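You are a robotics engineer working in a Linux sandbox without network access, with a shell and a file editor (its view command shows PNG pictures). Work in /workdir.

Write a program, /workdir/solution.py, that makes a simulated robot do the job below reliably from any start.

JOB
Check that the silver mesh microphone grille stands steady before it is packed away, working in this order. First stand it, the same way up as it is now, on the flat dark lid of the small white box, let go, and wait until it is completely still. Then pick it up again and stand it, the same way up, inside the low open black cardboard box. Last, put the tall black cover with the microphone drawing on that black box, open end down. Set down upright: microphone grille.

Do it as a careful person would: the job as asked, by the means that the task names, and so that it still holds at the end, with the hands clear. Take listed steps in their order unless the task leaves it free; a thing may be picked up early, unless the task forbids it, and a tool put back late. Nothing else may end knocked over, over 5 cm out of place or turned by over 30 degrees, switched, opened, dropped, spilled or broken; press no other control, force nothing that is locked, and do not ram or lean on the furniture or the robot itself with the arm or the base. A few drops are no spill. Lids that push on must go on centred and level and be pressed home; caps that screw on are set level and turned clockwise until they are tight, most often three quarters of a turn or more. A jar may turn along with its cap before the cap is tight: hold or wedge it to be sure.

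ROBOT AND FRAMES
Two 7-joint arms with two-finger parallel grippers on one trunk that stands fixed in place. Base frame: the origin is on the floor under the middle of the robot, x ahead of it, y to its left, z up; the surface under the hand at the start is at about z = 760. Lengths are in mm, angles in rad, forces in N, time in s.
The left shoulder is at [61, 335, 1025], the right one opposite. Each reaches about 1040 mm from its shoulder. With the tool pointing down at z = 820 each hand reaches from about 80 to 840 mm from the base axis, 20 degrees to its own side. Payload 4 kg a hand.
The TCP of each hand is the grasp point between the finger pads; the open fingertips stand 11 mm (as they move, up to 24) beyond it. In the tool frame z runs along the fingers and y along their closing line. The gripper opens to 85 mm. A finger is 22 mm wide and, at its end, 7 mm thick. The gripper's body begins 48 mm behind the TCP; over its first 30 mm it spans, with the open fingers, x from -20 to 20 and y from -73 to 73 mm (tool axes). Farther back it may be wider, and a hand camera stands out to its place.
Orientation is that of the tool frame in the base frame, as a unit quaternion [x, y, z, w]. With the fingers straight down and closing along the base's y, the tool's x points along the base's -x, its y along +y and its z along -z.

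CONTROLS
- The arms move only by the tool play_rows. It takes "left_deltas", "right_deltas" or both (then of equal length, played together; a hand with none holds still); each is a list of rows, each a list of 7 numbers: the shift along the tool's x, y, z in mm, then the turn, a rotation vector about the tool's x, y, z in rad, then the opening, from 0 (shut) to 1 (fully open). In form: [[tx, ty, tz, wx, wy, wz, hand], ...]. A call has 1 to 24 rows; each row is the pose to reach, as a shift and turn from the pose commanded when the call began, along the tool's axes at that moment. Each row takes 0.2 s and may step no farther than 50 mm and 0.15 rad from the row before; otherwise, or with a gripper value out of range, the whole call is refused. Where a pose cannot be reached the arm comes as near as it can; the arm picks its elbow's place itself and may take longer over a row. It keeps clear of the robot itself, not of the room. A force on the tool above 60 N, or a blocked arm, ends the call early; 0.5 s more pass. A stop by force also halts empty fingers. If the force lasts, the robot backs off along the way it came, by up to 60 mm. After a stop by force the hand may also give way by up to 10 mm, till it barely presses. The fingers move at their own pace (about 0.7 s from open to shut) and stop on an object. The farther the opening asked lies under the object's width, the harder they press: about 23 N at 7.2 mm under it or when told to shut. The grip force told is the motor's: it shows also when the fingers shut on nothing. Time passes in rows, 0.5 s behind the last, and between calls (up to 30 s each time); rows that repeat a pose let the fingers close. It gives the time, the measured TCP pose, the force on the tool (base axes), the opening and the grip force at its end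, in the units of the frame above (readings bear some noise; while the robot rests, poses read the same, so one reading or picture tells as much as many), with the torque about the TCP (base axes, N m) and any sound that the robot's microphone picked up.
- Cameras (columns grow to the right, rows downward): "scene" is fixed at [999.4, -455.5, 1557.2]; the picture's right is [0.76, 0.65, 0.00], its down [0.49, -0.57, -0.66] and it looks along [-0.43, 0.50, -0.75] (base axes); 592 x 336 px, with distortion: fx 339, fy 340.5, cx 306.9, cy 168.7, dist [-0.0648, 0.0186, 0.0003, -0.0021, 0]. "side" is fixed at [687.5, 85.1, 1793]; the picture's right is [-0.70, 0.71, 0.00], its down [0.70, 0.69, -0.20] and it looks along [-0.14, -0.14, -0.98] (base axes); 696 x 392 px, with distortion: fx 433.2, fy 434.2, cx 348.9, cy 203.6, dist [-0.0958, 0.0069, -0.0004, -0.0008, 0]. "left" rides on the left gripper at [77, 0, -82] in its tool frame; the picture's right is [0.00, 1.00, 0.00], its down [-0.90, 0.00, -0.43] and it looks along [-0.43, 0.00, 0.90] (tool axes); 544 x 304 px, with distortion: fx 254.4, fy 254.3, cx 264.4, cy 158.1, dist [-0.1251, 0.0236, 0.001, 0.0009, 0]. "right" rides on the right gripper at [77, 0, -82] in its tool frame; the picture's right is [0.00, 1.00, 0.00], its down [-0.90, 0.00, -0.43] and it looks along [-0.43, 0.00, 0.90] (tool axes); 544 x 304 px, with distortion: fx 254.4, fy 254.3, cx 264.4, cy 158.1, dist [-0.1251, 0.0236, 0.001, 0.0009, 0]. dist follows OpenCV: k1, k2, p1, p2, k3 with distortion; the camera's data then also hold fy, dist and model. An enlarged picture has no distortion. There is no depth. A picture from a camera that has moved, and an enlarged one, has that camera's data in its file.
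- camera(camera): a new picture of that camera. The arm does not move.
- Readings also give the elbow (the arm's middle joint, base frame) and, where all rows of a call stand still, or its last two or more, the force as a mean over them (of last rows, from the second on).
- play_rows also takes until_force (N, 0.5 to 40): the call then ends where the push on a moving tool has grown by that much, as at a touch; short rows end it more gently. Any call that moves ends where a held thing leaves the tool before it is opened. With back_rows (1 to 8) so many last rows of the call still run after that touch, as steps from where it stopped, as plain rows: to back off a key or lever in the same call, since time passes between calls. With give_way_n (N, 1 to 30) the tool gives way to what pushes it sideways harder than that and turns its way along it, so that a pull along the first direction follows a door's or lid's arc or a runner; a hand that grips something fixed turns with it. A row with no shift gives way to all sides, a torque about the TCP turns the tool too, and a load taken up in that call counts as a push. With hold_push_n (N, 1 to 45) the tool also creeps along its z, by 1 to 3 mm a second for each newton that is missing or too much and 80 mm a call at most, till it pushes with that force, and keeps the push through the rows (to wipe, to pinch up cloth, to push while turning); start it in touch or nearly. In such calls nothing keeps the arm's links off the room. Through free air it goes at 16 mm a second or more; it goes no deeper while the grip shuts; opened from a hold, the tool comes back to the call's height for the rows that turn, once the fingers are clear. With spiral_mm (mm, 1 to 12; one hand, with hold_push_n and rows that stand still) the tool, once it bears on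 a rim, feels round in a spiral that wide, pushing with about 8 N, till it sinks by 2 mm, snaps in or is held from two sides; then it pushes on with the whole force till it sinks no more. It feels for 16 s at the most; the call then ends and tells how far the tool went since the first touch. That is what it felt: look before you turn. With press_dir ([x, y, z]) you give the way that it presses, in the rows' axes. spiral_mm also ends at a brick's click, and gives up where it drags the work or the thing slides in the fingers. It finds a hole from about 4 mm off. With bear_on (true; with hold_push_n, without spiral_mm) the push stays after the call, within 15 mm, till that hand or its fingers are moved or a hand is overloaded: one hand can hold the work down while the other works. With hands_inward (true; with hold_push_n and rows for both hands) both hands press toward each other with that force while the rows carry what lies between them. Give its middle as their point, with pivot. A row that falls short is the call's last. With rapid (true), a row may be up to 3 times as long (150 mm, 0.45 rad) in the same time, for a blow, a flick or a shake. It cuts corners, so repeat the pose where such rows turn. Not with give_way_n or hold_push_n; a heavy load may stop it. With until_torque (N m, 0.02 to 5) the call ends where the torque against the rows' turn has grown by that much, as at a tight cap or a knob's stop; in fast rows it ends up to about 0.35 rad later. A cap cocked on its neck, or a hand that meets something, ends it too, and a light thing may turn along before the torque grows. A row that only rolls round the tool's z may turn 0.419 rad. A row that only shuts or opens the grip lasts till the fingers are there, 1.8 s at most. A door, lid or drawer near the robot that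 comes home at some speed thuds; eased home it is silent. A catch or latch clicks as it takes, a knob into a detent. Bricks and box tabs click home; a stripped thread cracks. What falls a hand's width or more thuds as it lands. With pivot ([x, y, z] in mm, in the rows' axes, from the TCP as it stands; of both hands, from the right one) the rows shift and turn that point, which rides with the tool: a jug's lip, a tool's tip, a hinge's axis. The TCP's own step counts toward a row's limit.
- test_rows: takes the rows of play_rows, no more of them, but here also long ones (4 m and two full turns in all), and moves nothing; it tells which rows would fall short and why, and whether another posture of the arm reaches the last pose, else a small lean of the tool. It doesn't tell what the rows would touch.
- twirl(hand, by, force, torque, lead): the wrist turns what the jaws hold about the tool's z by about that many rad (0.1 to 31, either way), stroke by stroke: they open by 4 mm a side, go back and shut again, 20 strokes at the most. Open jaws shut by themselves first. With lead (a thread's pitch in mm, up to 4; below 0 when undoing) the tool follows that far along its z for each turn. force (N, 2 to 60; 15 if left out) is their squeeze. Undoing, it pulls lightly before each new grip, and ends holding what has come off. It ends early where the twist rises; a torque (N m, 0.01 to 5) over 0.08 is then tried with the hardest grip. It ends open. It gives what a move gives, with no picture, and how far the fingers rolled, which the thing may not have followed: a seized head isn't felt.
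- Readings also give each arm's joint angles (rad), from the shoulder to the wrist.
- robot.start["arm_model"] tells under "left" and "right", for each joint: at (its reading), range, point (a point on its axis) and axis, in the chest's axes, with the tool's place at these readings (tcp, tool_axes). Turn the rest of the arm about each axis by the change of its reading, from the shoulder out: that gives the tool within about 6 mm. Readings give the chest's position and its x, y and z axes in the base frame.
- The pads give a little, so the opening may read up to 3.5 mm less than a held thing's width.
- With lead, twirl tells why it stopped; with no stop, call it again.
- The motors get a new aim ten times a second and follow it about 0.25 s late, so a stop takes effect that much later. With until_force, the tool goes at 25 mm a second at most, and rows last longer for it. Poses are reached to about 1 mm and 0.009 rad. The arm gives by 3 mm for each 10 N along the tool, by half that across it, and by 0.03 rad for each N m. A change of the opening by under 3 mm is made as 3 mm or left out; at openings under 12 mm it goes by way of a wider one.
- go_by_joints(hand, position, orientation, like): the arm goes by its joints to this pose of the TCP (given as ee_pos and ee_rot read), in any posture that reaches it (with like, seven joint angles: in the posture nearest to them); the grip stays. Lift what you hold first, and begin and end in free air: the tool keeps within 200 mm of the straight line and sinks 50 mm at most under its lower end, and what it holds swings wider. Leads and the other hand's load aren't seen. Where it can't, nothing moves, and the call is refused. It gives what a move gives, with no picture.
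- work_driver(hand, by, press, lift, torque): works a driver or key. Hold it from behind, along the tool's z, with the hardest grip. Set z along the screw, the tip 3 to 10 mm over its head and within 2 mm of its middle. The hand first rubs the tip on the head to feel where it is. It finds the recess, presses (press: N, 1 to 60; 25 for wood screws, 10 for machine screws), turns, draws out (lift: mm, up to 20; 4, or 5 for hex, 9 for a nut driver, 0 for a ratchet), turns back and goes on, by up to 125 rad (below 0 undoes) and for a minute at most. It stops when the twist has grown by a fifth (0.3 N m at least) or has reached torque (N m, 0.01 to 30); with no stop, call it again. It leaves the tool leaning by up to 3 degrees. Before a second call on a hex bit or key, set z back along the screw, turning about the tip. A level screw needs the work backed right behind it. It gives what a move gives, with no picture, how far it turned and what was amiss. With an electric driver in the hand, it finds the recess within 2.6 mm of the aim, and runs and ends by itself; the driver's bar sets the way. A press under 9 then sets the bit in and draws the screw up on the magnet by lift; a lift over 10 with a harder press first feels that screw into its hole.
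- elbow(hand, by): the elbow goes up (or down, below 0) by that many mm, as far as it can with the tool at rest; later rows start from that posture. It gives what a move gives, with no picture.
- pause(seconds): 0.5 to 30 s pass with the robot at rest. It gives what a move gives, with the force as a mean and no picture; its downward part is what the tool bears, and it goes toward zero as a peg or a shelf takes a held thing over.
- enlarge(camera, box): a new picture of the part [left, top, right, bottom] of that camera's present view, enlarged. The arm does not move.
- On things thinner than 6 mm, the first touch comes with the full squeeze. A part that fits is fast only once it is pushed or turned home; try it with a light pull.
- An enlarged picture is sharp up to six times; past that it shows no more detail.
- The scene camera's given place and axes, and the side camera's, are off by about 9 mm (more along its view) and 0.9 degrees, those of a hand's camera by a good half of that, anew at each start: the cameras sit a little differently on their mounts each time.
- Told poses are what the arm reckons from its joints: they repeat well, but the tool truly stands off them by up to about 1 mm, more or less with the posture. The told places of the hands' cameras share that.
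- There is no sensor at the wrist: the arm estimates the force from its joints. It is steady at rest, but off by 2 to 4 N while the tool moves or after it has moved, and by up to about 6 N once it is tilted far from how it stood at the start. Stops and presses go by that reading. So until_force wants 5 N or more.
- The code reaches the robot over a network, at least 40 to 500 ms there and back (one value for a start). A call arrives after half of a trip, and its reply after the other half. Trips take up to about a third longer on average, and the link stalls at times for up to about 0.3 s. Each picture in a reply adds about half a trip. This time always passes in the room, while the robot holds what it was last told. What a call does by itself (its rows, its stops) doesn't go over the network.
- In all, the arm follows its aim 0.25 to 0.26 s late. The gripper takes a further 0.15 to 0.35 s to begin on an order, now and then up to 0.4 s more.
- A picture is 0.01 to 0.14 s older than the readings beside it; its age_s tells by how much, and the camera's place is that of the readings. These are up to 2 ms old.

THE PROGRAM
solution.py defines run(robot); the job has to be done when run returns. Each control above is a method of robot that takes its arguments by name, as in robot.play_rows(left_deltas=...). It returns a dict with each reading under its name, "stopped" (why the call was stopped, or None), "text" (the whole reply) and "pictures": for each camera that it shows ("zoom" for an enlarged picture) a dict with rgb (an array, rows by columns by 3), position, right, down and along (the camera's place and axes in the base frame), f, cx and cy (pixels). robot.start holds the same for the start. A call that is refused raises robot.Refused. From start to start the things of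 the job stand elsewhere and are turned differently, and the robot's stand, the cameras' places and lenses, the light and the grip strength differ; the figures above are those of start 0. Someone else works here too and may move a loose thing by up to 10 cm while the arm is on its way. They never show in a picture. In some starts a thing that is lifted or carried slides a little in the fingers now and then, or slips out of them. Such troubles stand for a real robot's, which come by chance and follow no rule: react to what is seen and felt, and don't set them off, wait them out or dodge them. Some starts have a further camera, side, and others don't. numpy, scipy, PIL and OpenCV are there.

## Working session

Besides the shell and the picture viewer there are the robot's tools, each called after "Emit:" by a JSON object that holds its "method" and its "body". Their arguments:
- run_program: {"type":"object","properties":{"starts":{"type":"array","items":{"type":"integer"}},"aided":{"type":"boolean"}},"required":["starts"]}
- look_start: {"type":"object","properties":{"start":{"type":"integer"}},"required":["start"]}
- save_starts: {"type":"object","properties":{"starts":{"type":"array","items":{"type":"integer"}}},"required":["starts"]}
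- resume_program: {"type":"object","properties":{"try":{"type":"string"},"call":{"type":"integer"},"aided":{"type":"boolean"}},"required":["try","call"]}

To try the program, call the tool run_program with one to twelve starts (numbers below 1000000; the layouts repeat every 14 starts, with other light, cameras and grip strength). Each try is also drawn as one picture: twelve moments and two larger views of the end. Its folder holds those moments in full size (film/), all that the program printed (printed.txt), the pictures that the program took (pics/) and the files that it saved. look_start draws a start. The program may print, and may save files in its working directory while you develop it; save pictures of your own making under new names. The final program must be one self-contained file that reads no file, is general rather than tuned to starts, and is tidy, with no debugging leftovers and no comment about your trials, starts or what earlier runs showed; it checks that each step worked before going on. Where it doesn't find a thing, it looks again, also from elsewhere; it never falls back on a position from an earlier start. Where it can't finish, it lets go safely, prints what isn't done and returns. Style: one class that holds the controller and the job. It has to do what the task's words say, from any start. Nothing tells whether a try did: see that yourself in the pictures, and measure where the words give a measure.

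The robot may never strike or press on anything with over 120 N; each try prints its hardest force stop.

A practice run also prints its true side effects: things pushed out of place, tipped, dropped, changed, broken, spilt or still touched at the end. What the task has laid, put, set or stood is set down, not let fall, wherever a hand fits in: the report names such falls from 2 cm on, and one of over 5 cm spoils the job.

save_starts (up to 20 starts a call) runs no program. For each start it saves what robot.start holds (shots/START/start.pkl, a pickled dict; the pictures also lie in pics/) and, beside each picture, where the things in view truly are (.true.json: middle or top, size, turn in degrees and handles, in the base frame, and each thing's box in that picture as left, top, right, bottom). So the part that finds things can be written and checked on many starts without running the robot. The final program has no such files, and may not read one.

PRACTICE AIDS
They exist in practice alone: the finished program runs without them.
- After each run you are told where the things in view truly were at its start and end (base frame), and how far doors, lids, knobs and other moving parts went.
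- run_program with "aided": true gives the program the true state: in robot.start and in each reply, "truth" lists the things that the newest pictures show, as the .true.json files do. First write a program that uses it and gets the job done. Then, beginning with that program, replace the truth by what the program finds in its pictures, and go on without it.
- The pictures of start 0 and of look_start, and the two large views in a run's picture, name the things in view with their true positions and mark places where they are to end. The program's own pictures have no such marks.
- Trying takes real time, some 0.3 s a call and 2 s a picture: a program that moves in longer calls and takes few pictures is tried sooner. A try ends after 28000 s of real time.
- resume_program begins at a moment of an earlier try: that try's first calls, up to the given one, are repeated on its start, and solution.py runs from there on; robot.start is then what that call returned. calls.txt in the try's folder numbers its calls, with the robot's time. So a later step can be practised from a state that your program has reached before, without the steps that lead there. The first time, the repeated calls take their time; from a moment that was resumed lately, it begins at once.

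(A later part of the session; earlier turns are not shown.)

```bash
cd /workdir && grep -v " see " runs/046_start4083/log.txt | sed 's/ q \[.*\] el [0-9]*//' | cut -c1-150 | tail -70
```

```text
165 425.4 go_b [ 419.7  150.4 1090.3] az -110 t 20 F [0.2, -1.6, -0.5] w 85.1 0.1  
167 429.0 go_b [ 380.3   20.  1080.3] az -55 t 35 F [-1.6, -1.1, -0.5] w 85.1 0.1  
169 435.8 go_b [ 369.9  129.7 1070.9] az 15 t 30 F [-0.4, -0.1, 1.0] w 85.1 0.1  
171 440.6 go_b [ 639.6 -130.4 1019.9] az -5 t 55 F [0.7, 0.8, 2.2] w 85.1 0.0  
173 444.8 go_b [ 599.9   39.5 1039.6] az -25 t 52 F [0.3, -1.1, 0.2] w 85.1 0.1  
175 449.9 play [ 599.9   39.7 1039.5] az -25 t 52 F [0.6, -1.3, 0.0] w 85.1 0.0  
177 449.9    NOT cover pic 103 [875.6  14.3 760. ] err [234.6 166.3  13.   -2.8   0.  105. ] m 1.00 0.40 0.07
178 449.9    NOT cover pic 104 [891.3  10.3 760. ] err [250.3 162.3  13.   -3.2   0.  105. ] m 1.00 0.40 0.01
179 449.9    NOT cover pic 105 [891.4   9.6 760. ] err [250.4 161.6  13.   -2.6   0.  105. ] m 1.00 0.39 0.06
180 452.2 play [ 600.    39.7 1039.5] az -25 t 52 F [0.6, -1.3, 0.0] w 85.1 0.1  
182 452.2    NOT cover pic 107 [923.5 -10.7 760. ] err [282.5 141.3  13.    7.9   0.  105. ] m 1.00 0.39 0.00
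183 452.2    NOT cover pic 108 [900.3   7.9 760. ] err [259.3 159.9  13.   -3.1   0.  105. ] m 1.00 0.38 0.05
184 452.2    NOT cover pic 109 [911.1   4.9 760. ] err [270.1 156.9  13.   -2.    0.  105. ] m 1.00 0.38 0.02
185 456.5 go_b [ 640.  -130.8 1019.2] az -5 t 55 F [-0.7, -0.3, 2.6] w 85.1 0.0  
187 456.5    NOT cover pic 111 [957.5  17.7 760. ] err [316.5 169.7  13.  -10.    0.  105. ] m 1.00 0.39 0.11
188 456.5    NOT cover pic 112 [962.7  36.1 760. ] err [321.7 188.1  13.   32.1   0.  105. ] m 1.00 0.38 0.06
189 456.5    NOT cover pic 113 [933.9  27.1 760. ] err [292.9 179.1  13.  -10.6   0.  105. ] m 1.00 0.42 0.11
190 458.9 play [ 638.5 -130.8 1019.8] az -4 t 55 F [-0.6, -1.6, 1.1] w 85.1 0.0  
192 458.9    NOT cover pic 115 [918.7  20.  760. ] err [277.7 172.   13.   33.    0.  105. ] m 1.00 0.38 0.00
193 458.9    NOT cover pic 116 [911.2  29.9 760. ] err [270.2 181.9  13.   35.    0.  105. ] m 1.00 0.35 0.11
194 458.9    NOT cover pic 117 [884.6   7.4 760. ] err [243.6 159.4  13.   32.7   0.  105. ] m 1.00 0.35 0.22
195 461.2 play [ 638.7 -130.5 1020. ] az -5 t 55 F [-0.8, -1.5, 1.1] w 85.1 0.1  
196 469.1 go_b [ 419.8  209.8 1090.2] az -110 t 20 F [-0.3, -1.9, -1.4] w 85.1 0.1  
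198 474.4 go_b [ 379.8   80.1 1079.4] az -55 t 35 F [0.0, -1.7, -1.8] w 85.1 0.1  
200 480.6 go_b [ 370.2  189.8 1069.5] az 15 t 30 F [0.4, -1.0, 0.5] w 85.1 0.1  
202 486.1 go_b [ 640.3  -70.7 1020.2] az -4 t 55 F [-0.4, 0.0, -1.3] w 85.1 0.1  
204 490.2 go_b [ 600.2   99.5 1039.4] az -25 t 52 F [0.8, -1.2, 1.6] w 85.1 0.0  
206 497.6 go_b [ 379.1   80.5 1079.4] az -55 t 35 F [-0.5, -1.0, -0.5] w 85.1 0.0  
208 497.6    NOT cover pic 124 [896.5   7.5 760. ] err [255.5 159.5  13.  -12.8   0.  105. ] m 0.53 0.46 0.00
209 497.6    NOT cover pic 125 [917.6  17.6 760. ] err [276.6 169.6  13.   38.3   0.  105. ] m 0.42 0.38 0.00
210 497.6    NOT cover pic 126 [899.3   7.1 760. ] err [258.3 159.1  13.  -12.9   0.  105. ] m 0.47 0.45 0.00
211 504.3 go_b [ 639.3  -70.5 1017.8] az -5 t 55 F [0.3, -0.4, 1.0] w 85.1 0.1  
213 504.3    NOT cover pic 128 [946.3  20.7 760. ] err [305.3 172.7  13.  -10.6   0.  105. ] m 1.00 0.35 0.08
214 504.3    NOT cover pic 129 [959.8  10.2 760. ] err [318.8 162.2  13.   14.5   0.  105. ] m 1.00 0.33 0.00
215 504.3    NOT cover pic 130 [938.6  31.2 760. ] err [297.6 183.2  13.  -33.7   0.  105. ] m 1.00 0.32 0.11
216 506.5 play [ 639.   -70.6 1018.8] az -5 t 55 F [0.4, -0.1, 2.3] w 85.1 0.1  
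218 506.5    NOT cover pic 132 [924.4  30.5 760. ] err [283.4 182.5  13.  -13.8   0.  105. ] m 1.00 0.32 0.13
219 506.5    NOT cover pic 133 [919.2  16.6 760. ] err [278.2 168.6  13.  -33.4   0.  105. ] m 1.00 0.30 0.02
220 506.5    NOT cover pic 134 [943.6  19.4 760. ] err [302.6 171.4  13.  -37.5   0.  105. ] m 1.00 0.29 0.00
221 508.8 play [ 639.2  -70.6 1018.8] az -5 t 55 F [0.3, -0.1, 2.4] w 85.1 0.0  
223 508.8    NOT cover pic 136 [956.9  41.4 760. ] err [315.9 193.4  13.  -13.2   0.  105. ] m 1.00 0.36 0.22
224 508.8    NOT cover pic 137 [944.7  20.9 760. ] err [303.7 172.9  13.   -9.2   0.  105. ] m 1.00 0.36 0.01
225 508.8    NOT cover pic 138 [958.2  39.8 760. ] err [317.2 191.8  13.   24.5   0.  105. ] m 1.00 0.39 0.09
226 511.0 play [ 639.2  -70.6 1018.8] az -5 t 55 F [0.3, -0.1, 2.4] w 85.1 0.0  
227 518.0 go_b [ 420.4   89.8 1089.3] az -110 t 20 F [-0.3, -0.3, -3.4] w 85.1 0.1  
229 522.3 go_b [ 379.5  -39.8 1079.2] az -55 t 35 F [0.7, -0.6, -0.6] w 85.1 0.0  
231 527.9 go_b [ 370.3   69.5 1069.3] az 15 t 30 F [-0.5, -0.7, -0.7] w 85.1 0.1  
233 531.0 go_b [ 640.4 -190.2 1019.7] az -5 t 55 F [-0.5, 0.3, 1.5] w 85.1 0.0  
235 533.8 go_b [ 599.7  -19.7 1039.3] az -25 t 52 F [1.8, -1.5, 0.6] w 85.1 0.1  
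237 540.3 go_b [ 379.2  -39.4 1079.3] az -55 t 35 F [1.2, -2.3, -0.3] w 85.1 0.1  
239 540.3    NOT cover pic 145 [ 600.2 -119.6  760. ] err [-40.8  32.4  13.    0.1   0.  105. ] m 1.00 0.41 0.00
240 540.3    NOT cover pic 146 [ 619.5 -149.3  760. ] err [-21.5   2.7  13.   -0.3   0.  105. ] m 1.00 0.45 0.09
241 540.3    NOT cover pic 147 [ 660.9 -133.1  760. ] err [ 19.9  18.9  13.   -1.3   0.  105. ] m 1.00 0.38 0.42
242 544.6 go_b [ 599.3  -19.8 1038.9] az -25 t 52 F [0.1, -1.6, 0.8] w 85.1 0.0  
244 544.6    NOT cover pic 149 [800.5  -1.7 760. ] err [159.5 150.3  13.  -13.    0.  105. ] m 1.00 0.39 0.00
245 544.6    NOT cover pic 150 [826.9  16.1 760. ] err [185.9 168.1  13.    1.3   0.  105. ] m 1.00 0.38 0.15
246 544.6    NOT cover pic 151 [800.6  -1.4 760. ] err [159.6 150.6  13.  -12.9   0.  105. ] m 1.00 0.39 0.00
247 548.7 go_b [ 639.7 -190.7 1018.6] az -5 t 55 F [-0.4, 0.2, 1.2] w 85.1 0.1  
249 548.7    NOT cover pic 153 [893.5 -17.2 760. ] err [252.5 134.8  13.   15.5   0.  105. ] m 1.00 0.37 0.05
250 548.7    NOT cover pic 154 [888.6 -17.1 760. ] err [247.6 134.9  13.   15.2   0.  105. ] m 1.00 0.37 0.08
251 548.7    NOT cover pic 155 [881.9 -17.6 760. ] err [240.9 134.4  13.   14.6   0.  105. ] m 1.00 0.38 0.00
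252 550.9 play [ 641.2 -190.4 1019.5] az -5 t 55 F [-1.0, -0.9, 2.1] w 85.1 0.0  
254 550.9    NOT cover pic 157 [958.8  18.4 760. ] err [317.8 170.4  13.   -9.9   0.  105. ] m 1.00 0.39 0.14
255 550.9    NOT cover pic 158 [938.1  28.4 760. ] err [297.1 180.4  13.  -11.4   0.  105. ] m 1.00 0.37 0.16
256 550.9    NOT cover pic 159 [956.9  55.1 760. ] err [315.9 207.1  13.   14.6   0.  105. ] m 1.00 0.36 0.11
256 550.9 PRINT Setback: the cover was not found
257 553.8 paus [ 641.1 -190.4 1019.8] az -5 t 55 F [-1.0, -0.9, 2.2] w 85.1 0.1  
258 554.6 play [ 641.1 -190.4 1019.8] az -5 t 55 F [-1.1, -1.0, 2.3] w 85.1 0.0  
259 556.0 play [ 640.7 -190.7 1050. ] az -5 t 55 F [-0.2, 0.3, -1.0] w 85.1 0.0  
260 557.0 play [ 640.7 -190.6 1049.6] az -5 t 55 F [-0.4, 0.3, -1.1] w 85.1 0.0  
```

```bash
cd /workdir && head -60 runs/046_start4083/log.txt | cut -c1-220
```

```text
  0   0.0 ===== cover_box
  1 165.9 play [800.1  41.4 940.4] az -22 t 55 F [0.1, 0.1, 1.2] w 84.7 0.0 q [ 0.   0.9 -0.6  1.5 -1.2 -0.3  1.5] el 1292  
  3 165.9    see black box pic 2 [892.9   5.7 760. ] err [-0.1  0.7  0.   0.1  0.   0. ] m 1.00 0.70 0.00
  4 167.6 play [800.3  41.7 970.7] az -22 t 55 F [-1.1, 0.2, 0.4] w 84.7 0.0 q [ 0.1  0.8 -0.6  1.4 -1.4 -0.3  1.7] el 1312  
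  5 169.2 play [639.9 105.9 989.1] az -22 t 55 F [0.4, -1.2, 0.6] w 84.7 0.0 q [-0.3  0.6 -0.9  2.  -0.9 -0.5  1.1] el 1377  
  6 174.7 go_b [503.6 -77.5 989.8] az -118 t 55 F [0.5, -1.6, -1.3] w 84.7 0.1 q [-0.2  1.2 -1.3  1.2  0.2  1.1  1.4] el 1186  
  7 175.6 play [504.3 -76.6 980.9] az -118 t 55 F [-0.6, -1.8, -0.3] w 84.7 0.1 q [-0.2  1.2 -1.3  1.2  0.2  1.1  1.4] el 1182  
  9 175.6    see cover pic 4 [ 472.9 -134.3  760. ] err [-0.1  0.7  0.   0.1  0.   0. ] m 1.00 0.68 0.00
 10 177.2 play [504.3 -76.6 981.2] az -118 t 55 F [-0.7, -1.7, -0.2] w 84.7 0.1 q [-0.2  1.2 -1.3  1.2  0.2  1.1  1.4] el 1182  
 11 179.3 play [498.7 -84.7 911.3] az -118 t 55 F [0.7, -2.8, -2.3] w 84.7 0.0 q [-0.2  1.3 -1.3  1.3  0.2  1.   1.4] el 1146  
 12 179.3    see cover pic 5 [ 473.5 -133.4  760. ] err [0.5 1.6 0.  0.  0.  0. ] m 1.00 0.66 0.00
 13 182.3 play [494.9 -92.8 861.8] az -118 t 55 F [-0.8, -1.7, -0.9] w 84.7 0.0 q [-0.1  1.4 -1.2  1.3  0.3  1.   1.5] el 1113  
 14 182.3    see cover pic 6 [ 473.  -134.2  760. ] err [0.  0.8 0.  0.  0.  0. ] m 0.75 0.67 0.00
 15 184.1 play [495.  -92.4 861.6] az -118 t 55 F [-0.8, -2.0, -1.0] w 69.9 7.0 q [-0.1  1.4 -1.2  1.3  0.3  1.   1.5] el 1113  
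 19 186.5 play [495.6 -91.5 873.4] az -118 t 55 F [-1.1, -2.9, -3.8] w 69.9 7.2 q [-0.1  1.4 -1.2  1.3  0.3  1.   1.4] el 1121  
 22 186.5    load cover pic 12 [ 472.9 -133.3  771.8] err [-0.1  0.7  0.8  0.2  0.   0. ] shift [0. 0. 0.] [0. 0. 0.]
 23 188.8 play [495.5 -91.9 896.1] az -118 t 55 F [-0.3, -2.3, -3.9] w 69.9 7.4 q [-0.1  1.3 -1.2  1.3  0.2  1.   1.4] el 1136  
 29 188.8    load cover pic 18 [ 476.4 -127.2  790.3] err [-0.1  1.2 -0.9 -0.1  4.8  5. ] shift [-7.2  0.  -4.2] [-0.   4.7 -0.3]
 30 193.2 play [520.2 -99.9 896.7] az -105 t 55 F [-0.4, -2.1, -1.5] w 69.9 6.6 q [-0.2  1.3 -1.2  1.4  0.2  0.7  1.3] el 1157  
 33 193.2    load cover pic 21 [ 509.2 -138.5  790.9] err [-0.3  0.5  0.7 -0.6  4.8  5. ] shift [-0.  0.  0.] [0. 0. 0.]
 34 197.9 play [ 652.1 -120.5  953.6] az -35 t 55 F [0.3, 0.0, 1.2] w 66.5 0.0 q [ 0.6  0.7 -0.1  1.7 -0.6 -0.2  0.6] el 1349 STOP stopped in row 13 (left hand): the held thing left the tool; the commanded pose is now th
 34 197.9 PRINT Setback: the hand did not get through: stopped in row 13 (left hand): the held thing left the tool; the commanded pose is now the measured one
 35 199.5 paus [ 652.2 -120.4  953.6] az -35 t 55 F [1.4, -0.1, 0.2] w 66.5 0.2 q [ 0.6  0.7 -0.1  1.7 -0.6 -0.2  0.6] el 1349  
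 36 200.8 play [ 652.2 -120.4  953.5] az -35 t 55 F [1.4, -0.1, 0.3] w 73.7 0.0 q [ 0.6  0.7 -0.1  1.7 -0.6 -0.2  0.6] el 1349  
 37 202.7 play [ 652.3 -120.7  983. ] az -35 t 55 F [0.0, -1.2, 1.2] w 73.7 0.0 q [ 0.6  0.6 -0.1  1.6 -0.6 -0.1  0.6] el 1363  
 38 204.0 play [ 652.3 -120.5  982.8] az -35 t 55 F [0.6, -1.1, 1.0] w 85.1 0.2 q [ 0.6  0.6 -0.1  1.6 -0.6 -0.1  0.6] el 1363  
 39 204.8 play [ 652.4 -120.4  982.8] az -35 t 55 F [0.5, -0.9, 1.1] w 85.1 0.0 q [ 0.6  0.6 -0.1  1.6 -0.6 -0.1  0.6] el 1363  
 40 210.1 go_b [ 420.6  150.4 1089.6] az -110 t 20 F [-0.7, -0.4, -1.7] w 85.1 0.1 q [-0.6  0.4 -1.2  1.5  0.1  1.4  1.4] el 1406  
 42 213.7 go_b [ 380.    20.3 1080.2] az -55 t 35 F [0.4, 0.1, -1.2] w 85.1 0.1 q [ 0.3 -0.  -0.4  2.  -0.3  0.6  0.5] el 1445  
 44 220.5 go_b [ 370.2  129.9 1069.5] az 15 t 30 F [-1.5, -0.9, 1.0] w 85.1 0.0 q [ 0.4  0.  -0.6  1.9  0.6  1.1 -1.5] el 1446  
 46 225.4 go_b [ 640.  -129.9 1018.9] az -5 t 55 F [-0.2, -0.1, 2.9] w 85.1 0.0 q [ 1.4  0.8  0.9  1.4  0.   0.4 -0.9] el 1299  
 48 228.8 go_b [ 600.9   40.3 1039.7] az -25 t 52 F [0.5, 0.0, 0.4] w 85.1 0.0 q [ 0.7  0.3  0.2  2.   0.1 -0.  -0.2] el 1426  
 50 238.1 go_b [ 641.4   48.9 1032.1] az -38 t 16 F [-0.8, -0.6, 0.0] w 85.1 0.2 q [ 0.5  0.6 -0.   1.   0.   1.2  0.2] el 1364  
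 51 238.9 play [ 647.5   44.2 1031. ] az -38 t 16 F [-1.9, 0.9, 0.7] w 85.1 0.1 q [0.5 0.7 0.  1.  0.  1.2 0.2] el 1359  
 52 238.9    NOT cover pic 27 [647.2  79.  815.9] err [ 36.6 204.8  54.4 -22.3  39.6 105. ] m 1.00 0.36 0.55
 53 240.2 play [ 647.3   44.3 1031.3] az -38 t 16 F [-1.9, 0.8, 0.7] w 85.1 0.0 q [0.5 0.7 0.  1.  0.  1.2 0.2] el 1359  
 54 244.3 go_b [ 420.2  150.7 1089.8] az -110 t 20 F [0.7, 0.5, -1.8] w 85.1 0.0 q [-0.6  0.5 -1.2  1.5  0.1  1.4  1.3] el 1406  
 56 247.9 go_b [ 380.6   20.9 1079.9] az -55 t 35 F [-2.4, -0.5, -1.8] w 85.1 0.0 q [ 0.3 -0.  -0.4  2.  -0.3  0.7  0.6] el 1445  
 58 254.8 go_b [ 370.9  130.1 1069.2] az 15 t 30 F [-0.5, -1.5, 1.1] w 85.1 0.0 q [ 0.4  0.  -0.6  1.9  0.6  1.1 -1.4] el 1446  
 60 259.7 go_b [ 640.1 -130.1 1019.7] az -5 t 55 F [0.0, 0.8, 1.7] w 85.1 0.0 q [ 1.4  0.8  1.   1.4  0.   0.4 -0.9] el 1299  
 62 263.1 go_b [ 600.3   40.3 1039.6] az -25 t 52 F [-0.1, -1.2, -0.2] w 85.1 0.0 q [ 0.7  0.3  0.2  2.   0.1 -0.  -0.2] el 1426  
 64 268.4 play [ 600.2   40.2 1039.4] az -25 t 52 F [0.0, -1.4, 0.1] w 85.1 0.1 q [ 0.7  0.3  0.2  2.   0.1 -0.  -0.2] el 1426  
 66 268.4    NOT cover pic 34 [884.   12.7 760. ] err [243.  164.7  13.   -2.6   0.  105. ] m 1.00 0.40 0.02
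 67 268.4    NOT cover pic 35 [884.1  12.2 760. ] err [243.1 164.2  13.   -3.    0.  105. ] m 1.00 0.38 0.03
 68 268.4    NOT cover pic 36 [917.8 -14.9 760. ] err [276.8 137.1  13.    6.9   0.  105. ] m 1.00 0.39 0.00
 69 272.4 go_b [ 639.4 -129.9 1018.9] az -5 t 55 F [0.5, -0.7, 0.2] w 85.1 0.0 q [ 1.4  0.8  1.   1.4  0.   0.4 -0.9] el 1300  
 71 272.4    NOT cover pic 38 [887.5  -9.2 760. ] err [246.5 142.8  13.    9.9   0.  105. ] m 1.00 0.39 0.02
 72 272.4    NOT cover pic 39 [893.  -34.6 760. ] err [252.  117.4  13.    9.    0.  105. ] m 1.00 0.40 0.14
 73 272.4    NOT cover pic 40 [906.2  27.3 760. ] err [265.2 179.3  13.  -10.8   0.  105. ] m 1.00 0.33 0.13
 74 276.7 go_b [ 600.4   41.1 1039.6] az -25 t 52 F [1.1, 0.9, 2.3] w 85.1 0.2 q [ 0.7  0.3  0.2  2.   0.2 -0.  -0.2] el 1426  
 76 276.7    NOT cover pic 42 [916.8 -15.2 760. ] err [275.8 136.8  13.    7.7   0.  105. ] m 1.00 0.40 0.00
 77 276.7    NOT cover pic 43 [940.3  -3.4 760. ] err [299.3 148.6  13.   10.2   0.  105. ] m 1.00 0.37 0.00
 78 276.7    NOT cover pic 44 [906.7   6.4 760. ] err [265.7 158.4  13.   -3.3   0.  105. ] m 1.00 0.39 0.04
 79 281.0 go_b [ 640.2 -129.6 1019.1] az -5 t 55 F [0.1, 0.4, 0.7] w 85.1 0.1 q [ 1.4  0.8  1.   1.4 -0.   0.4 -0.8] el 1299  
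 81 281.0    NOT cover pic 46 [886.4  -9.3 760. ] err [245.4 142.7  13.   11.    0.  105. ] m 1.00 0.37 0.10
 82 281.0    NOT cover pic 47 [865.1 -34.  760. ] err [224.1 118.   13.   11.    0.  105. ] m 1.00 0.38 0.47
 83 281.0    NOT cover pic 48 [857.1  -8.7 760. ] err [216.1 143.3  13.   10.6   0.  105. ] m 1.00 0.37 0.27
 84 283.2 play [ 640.2 -129.2 1019. ] az -5 t 55 F [0.2, 0.1, 0.4] w 85.1 0.2 q [ 1.4  0.8  1.   1.4 -0.   0.4 -0.8] el 1299  
 85 291.4 go_b [ 420.3  210.2 1089.2] az -110 t 20 F [0.2, -0.3, -0.6] w 85.1 0.0 q [-0.8  0.6 -1.4  1.5  0.2  1.5  1.3] el 1383  
 87 296.7 go_b [ 380.3   80.2 1079.8] az -55 t 35 F [-2.0, -2.6, -0.6] w 85.1 0.0 q [ 0.7 -0.1  0.2  2.1 -0.4  0.7  0.7] el 1442  
```

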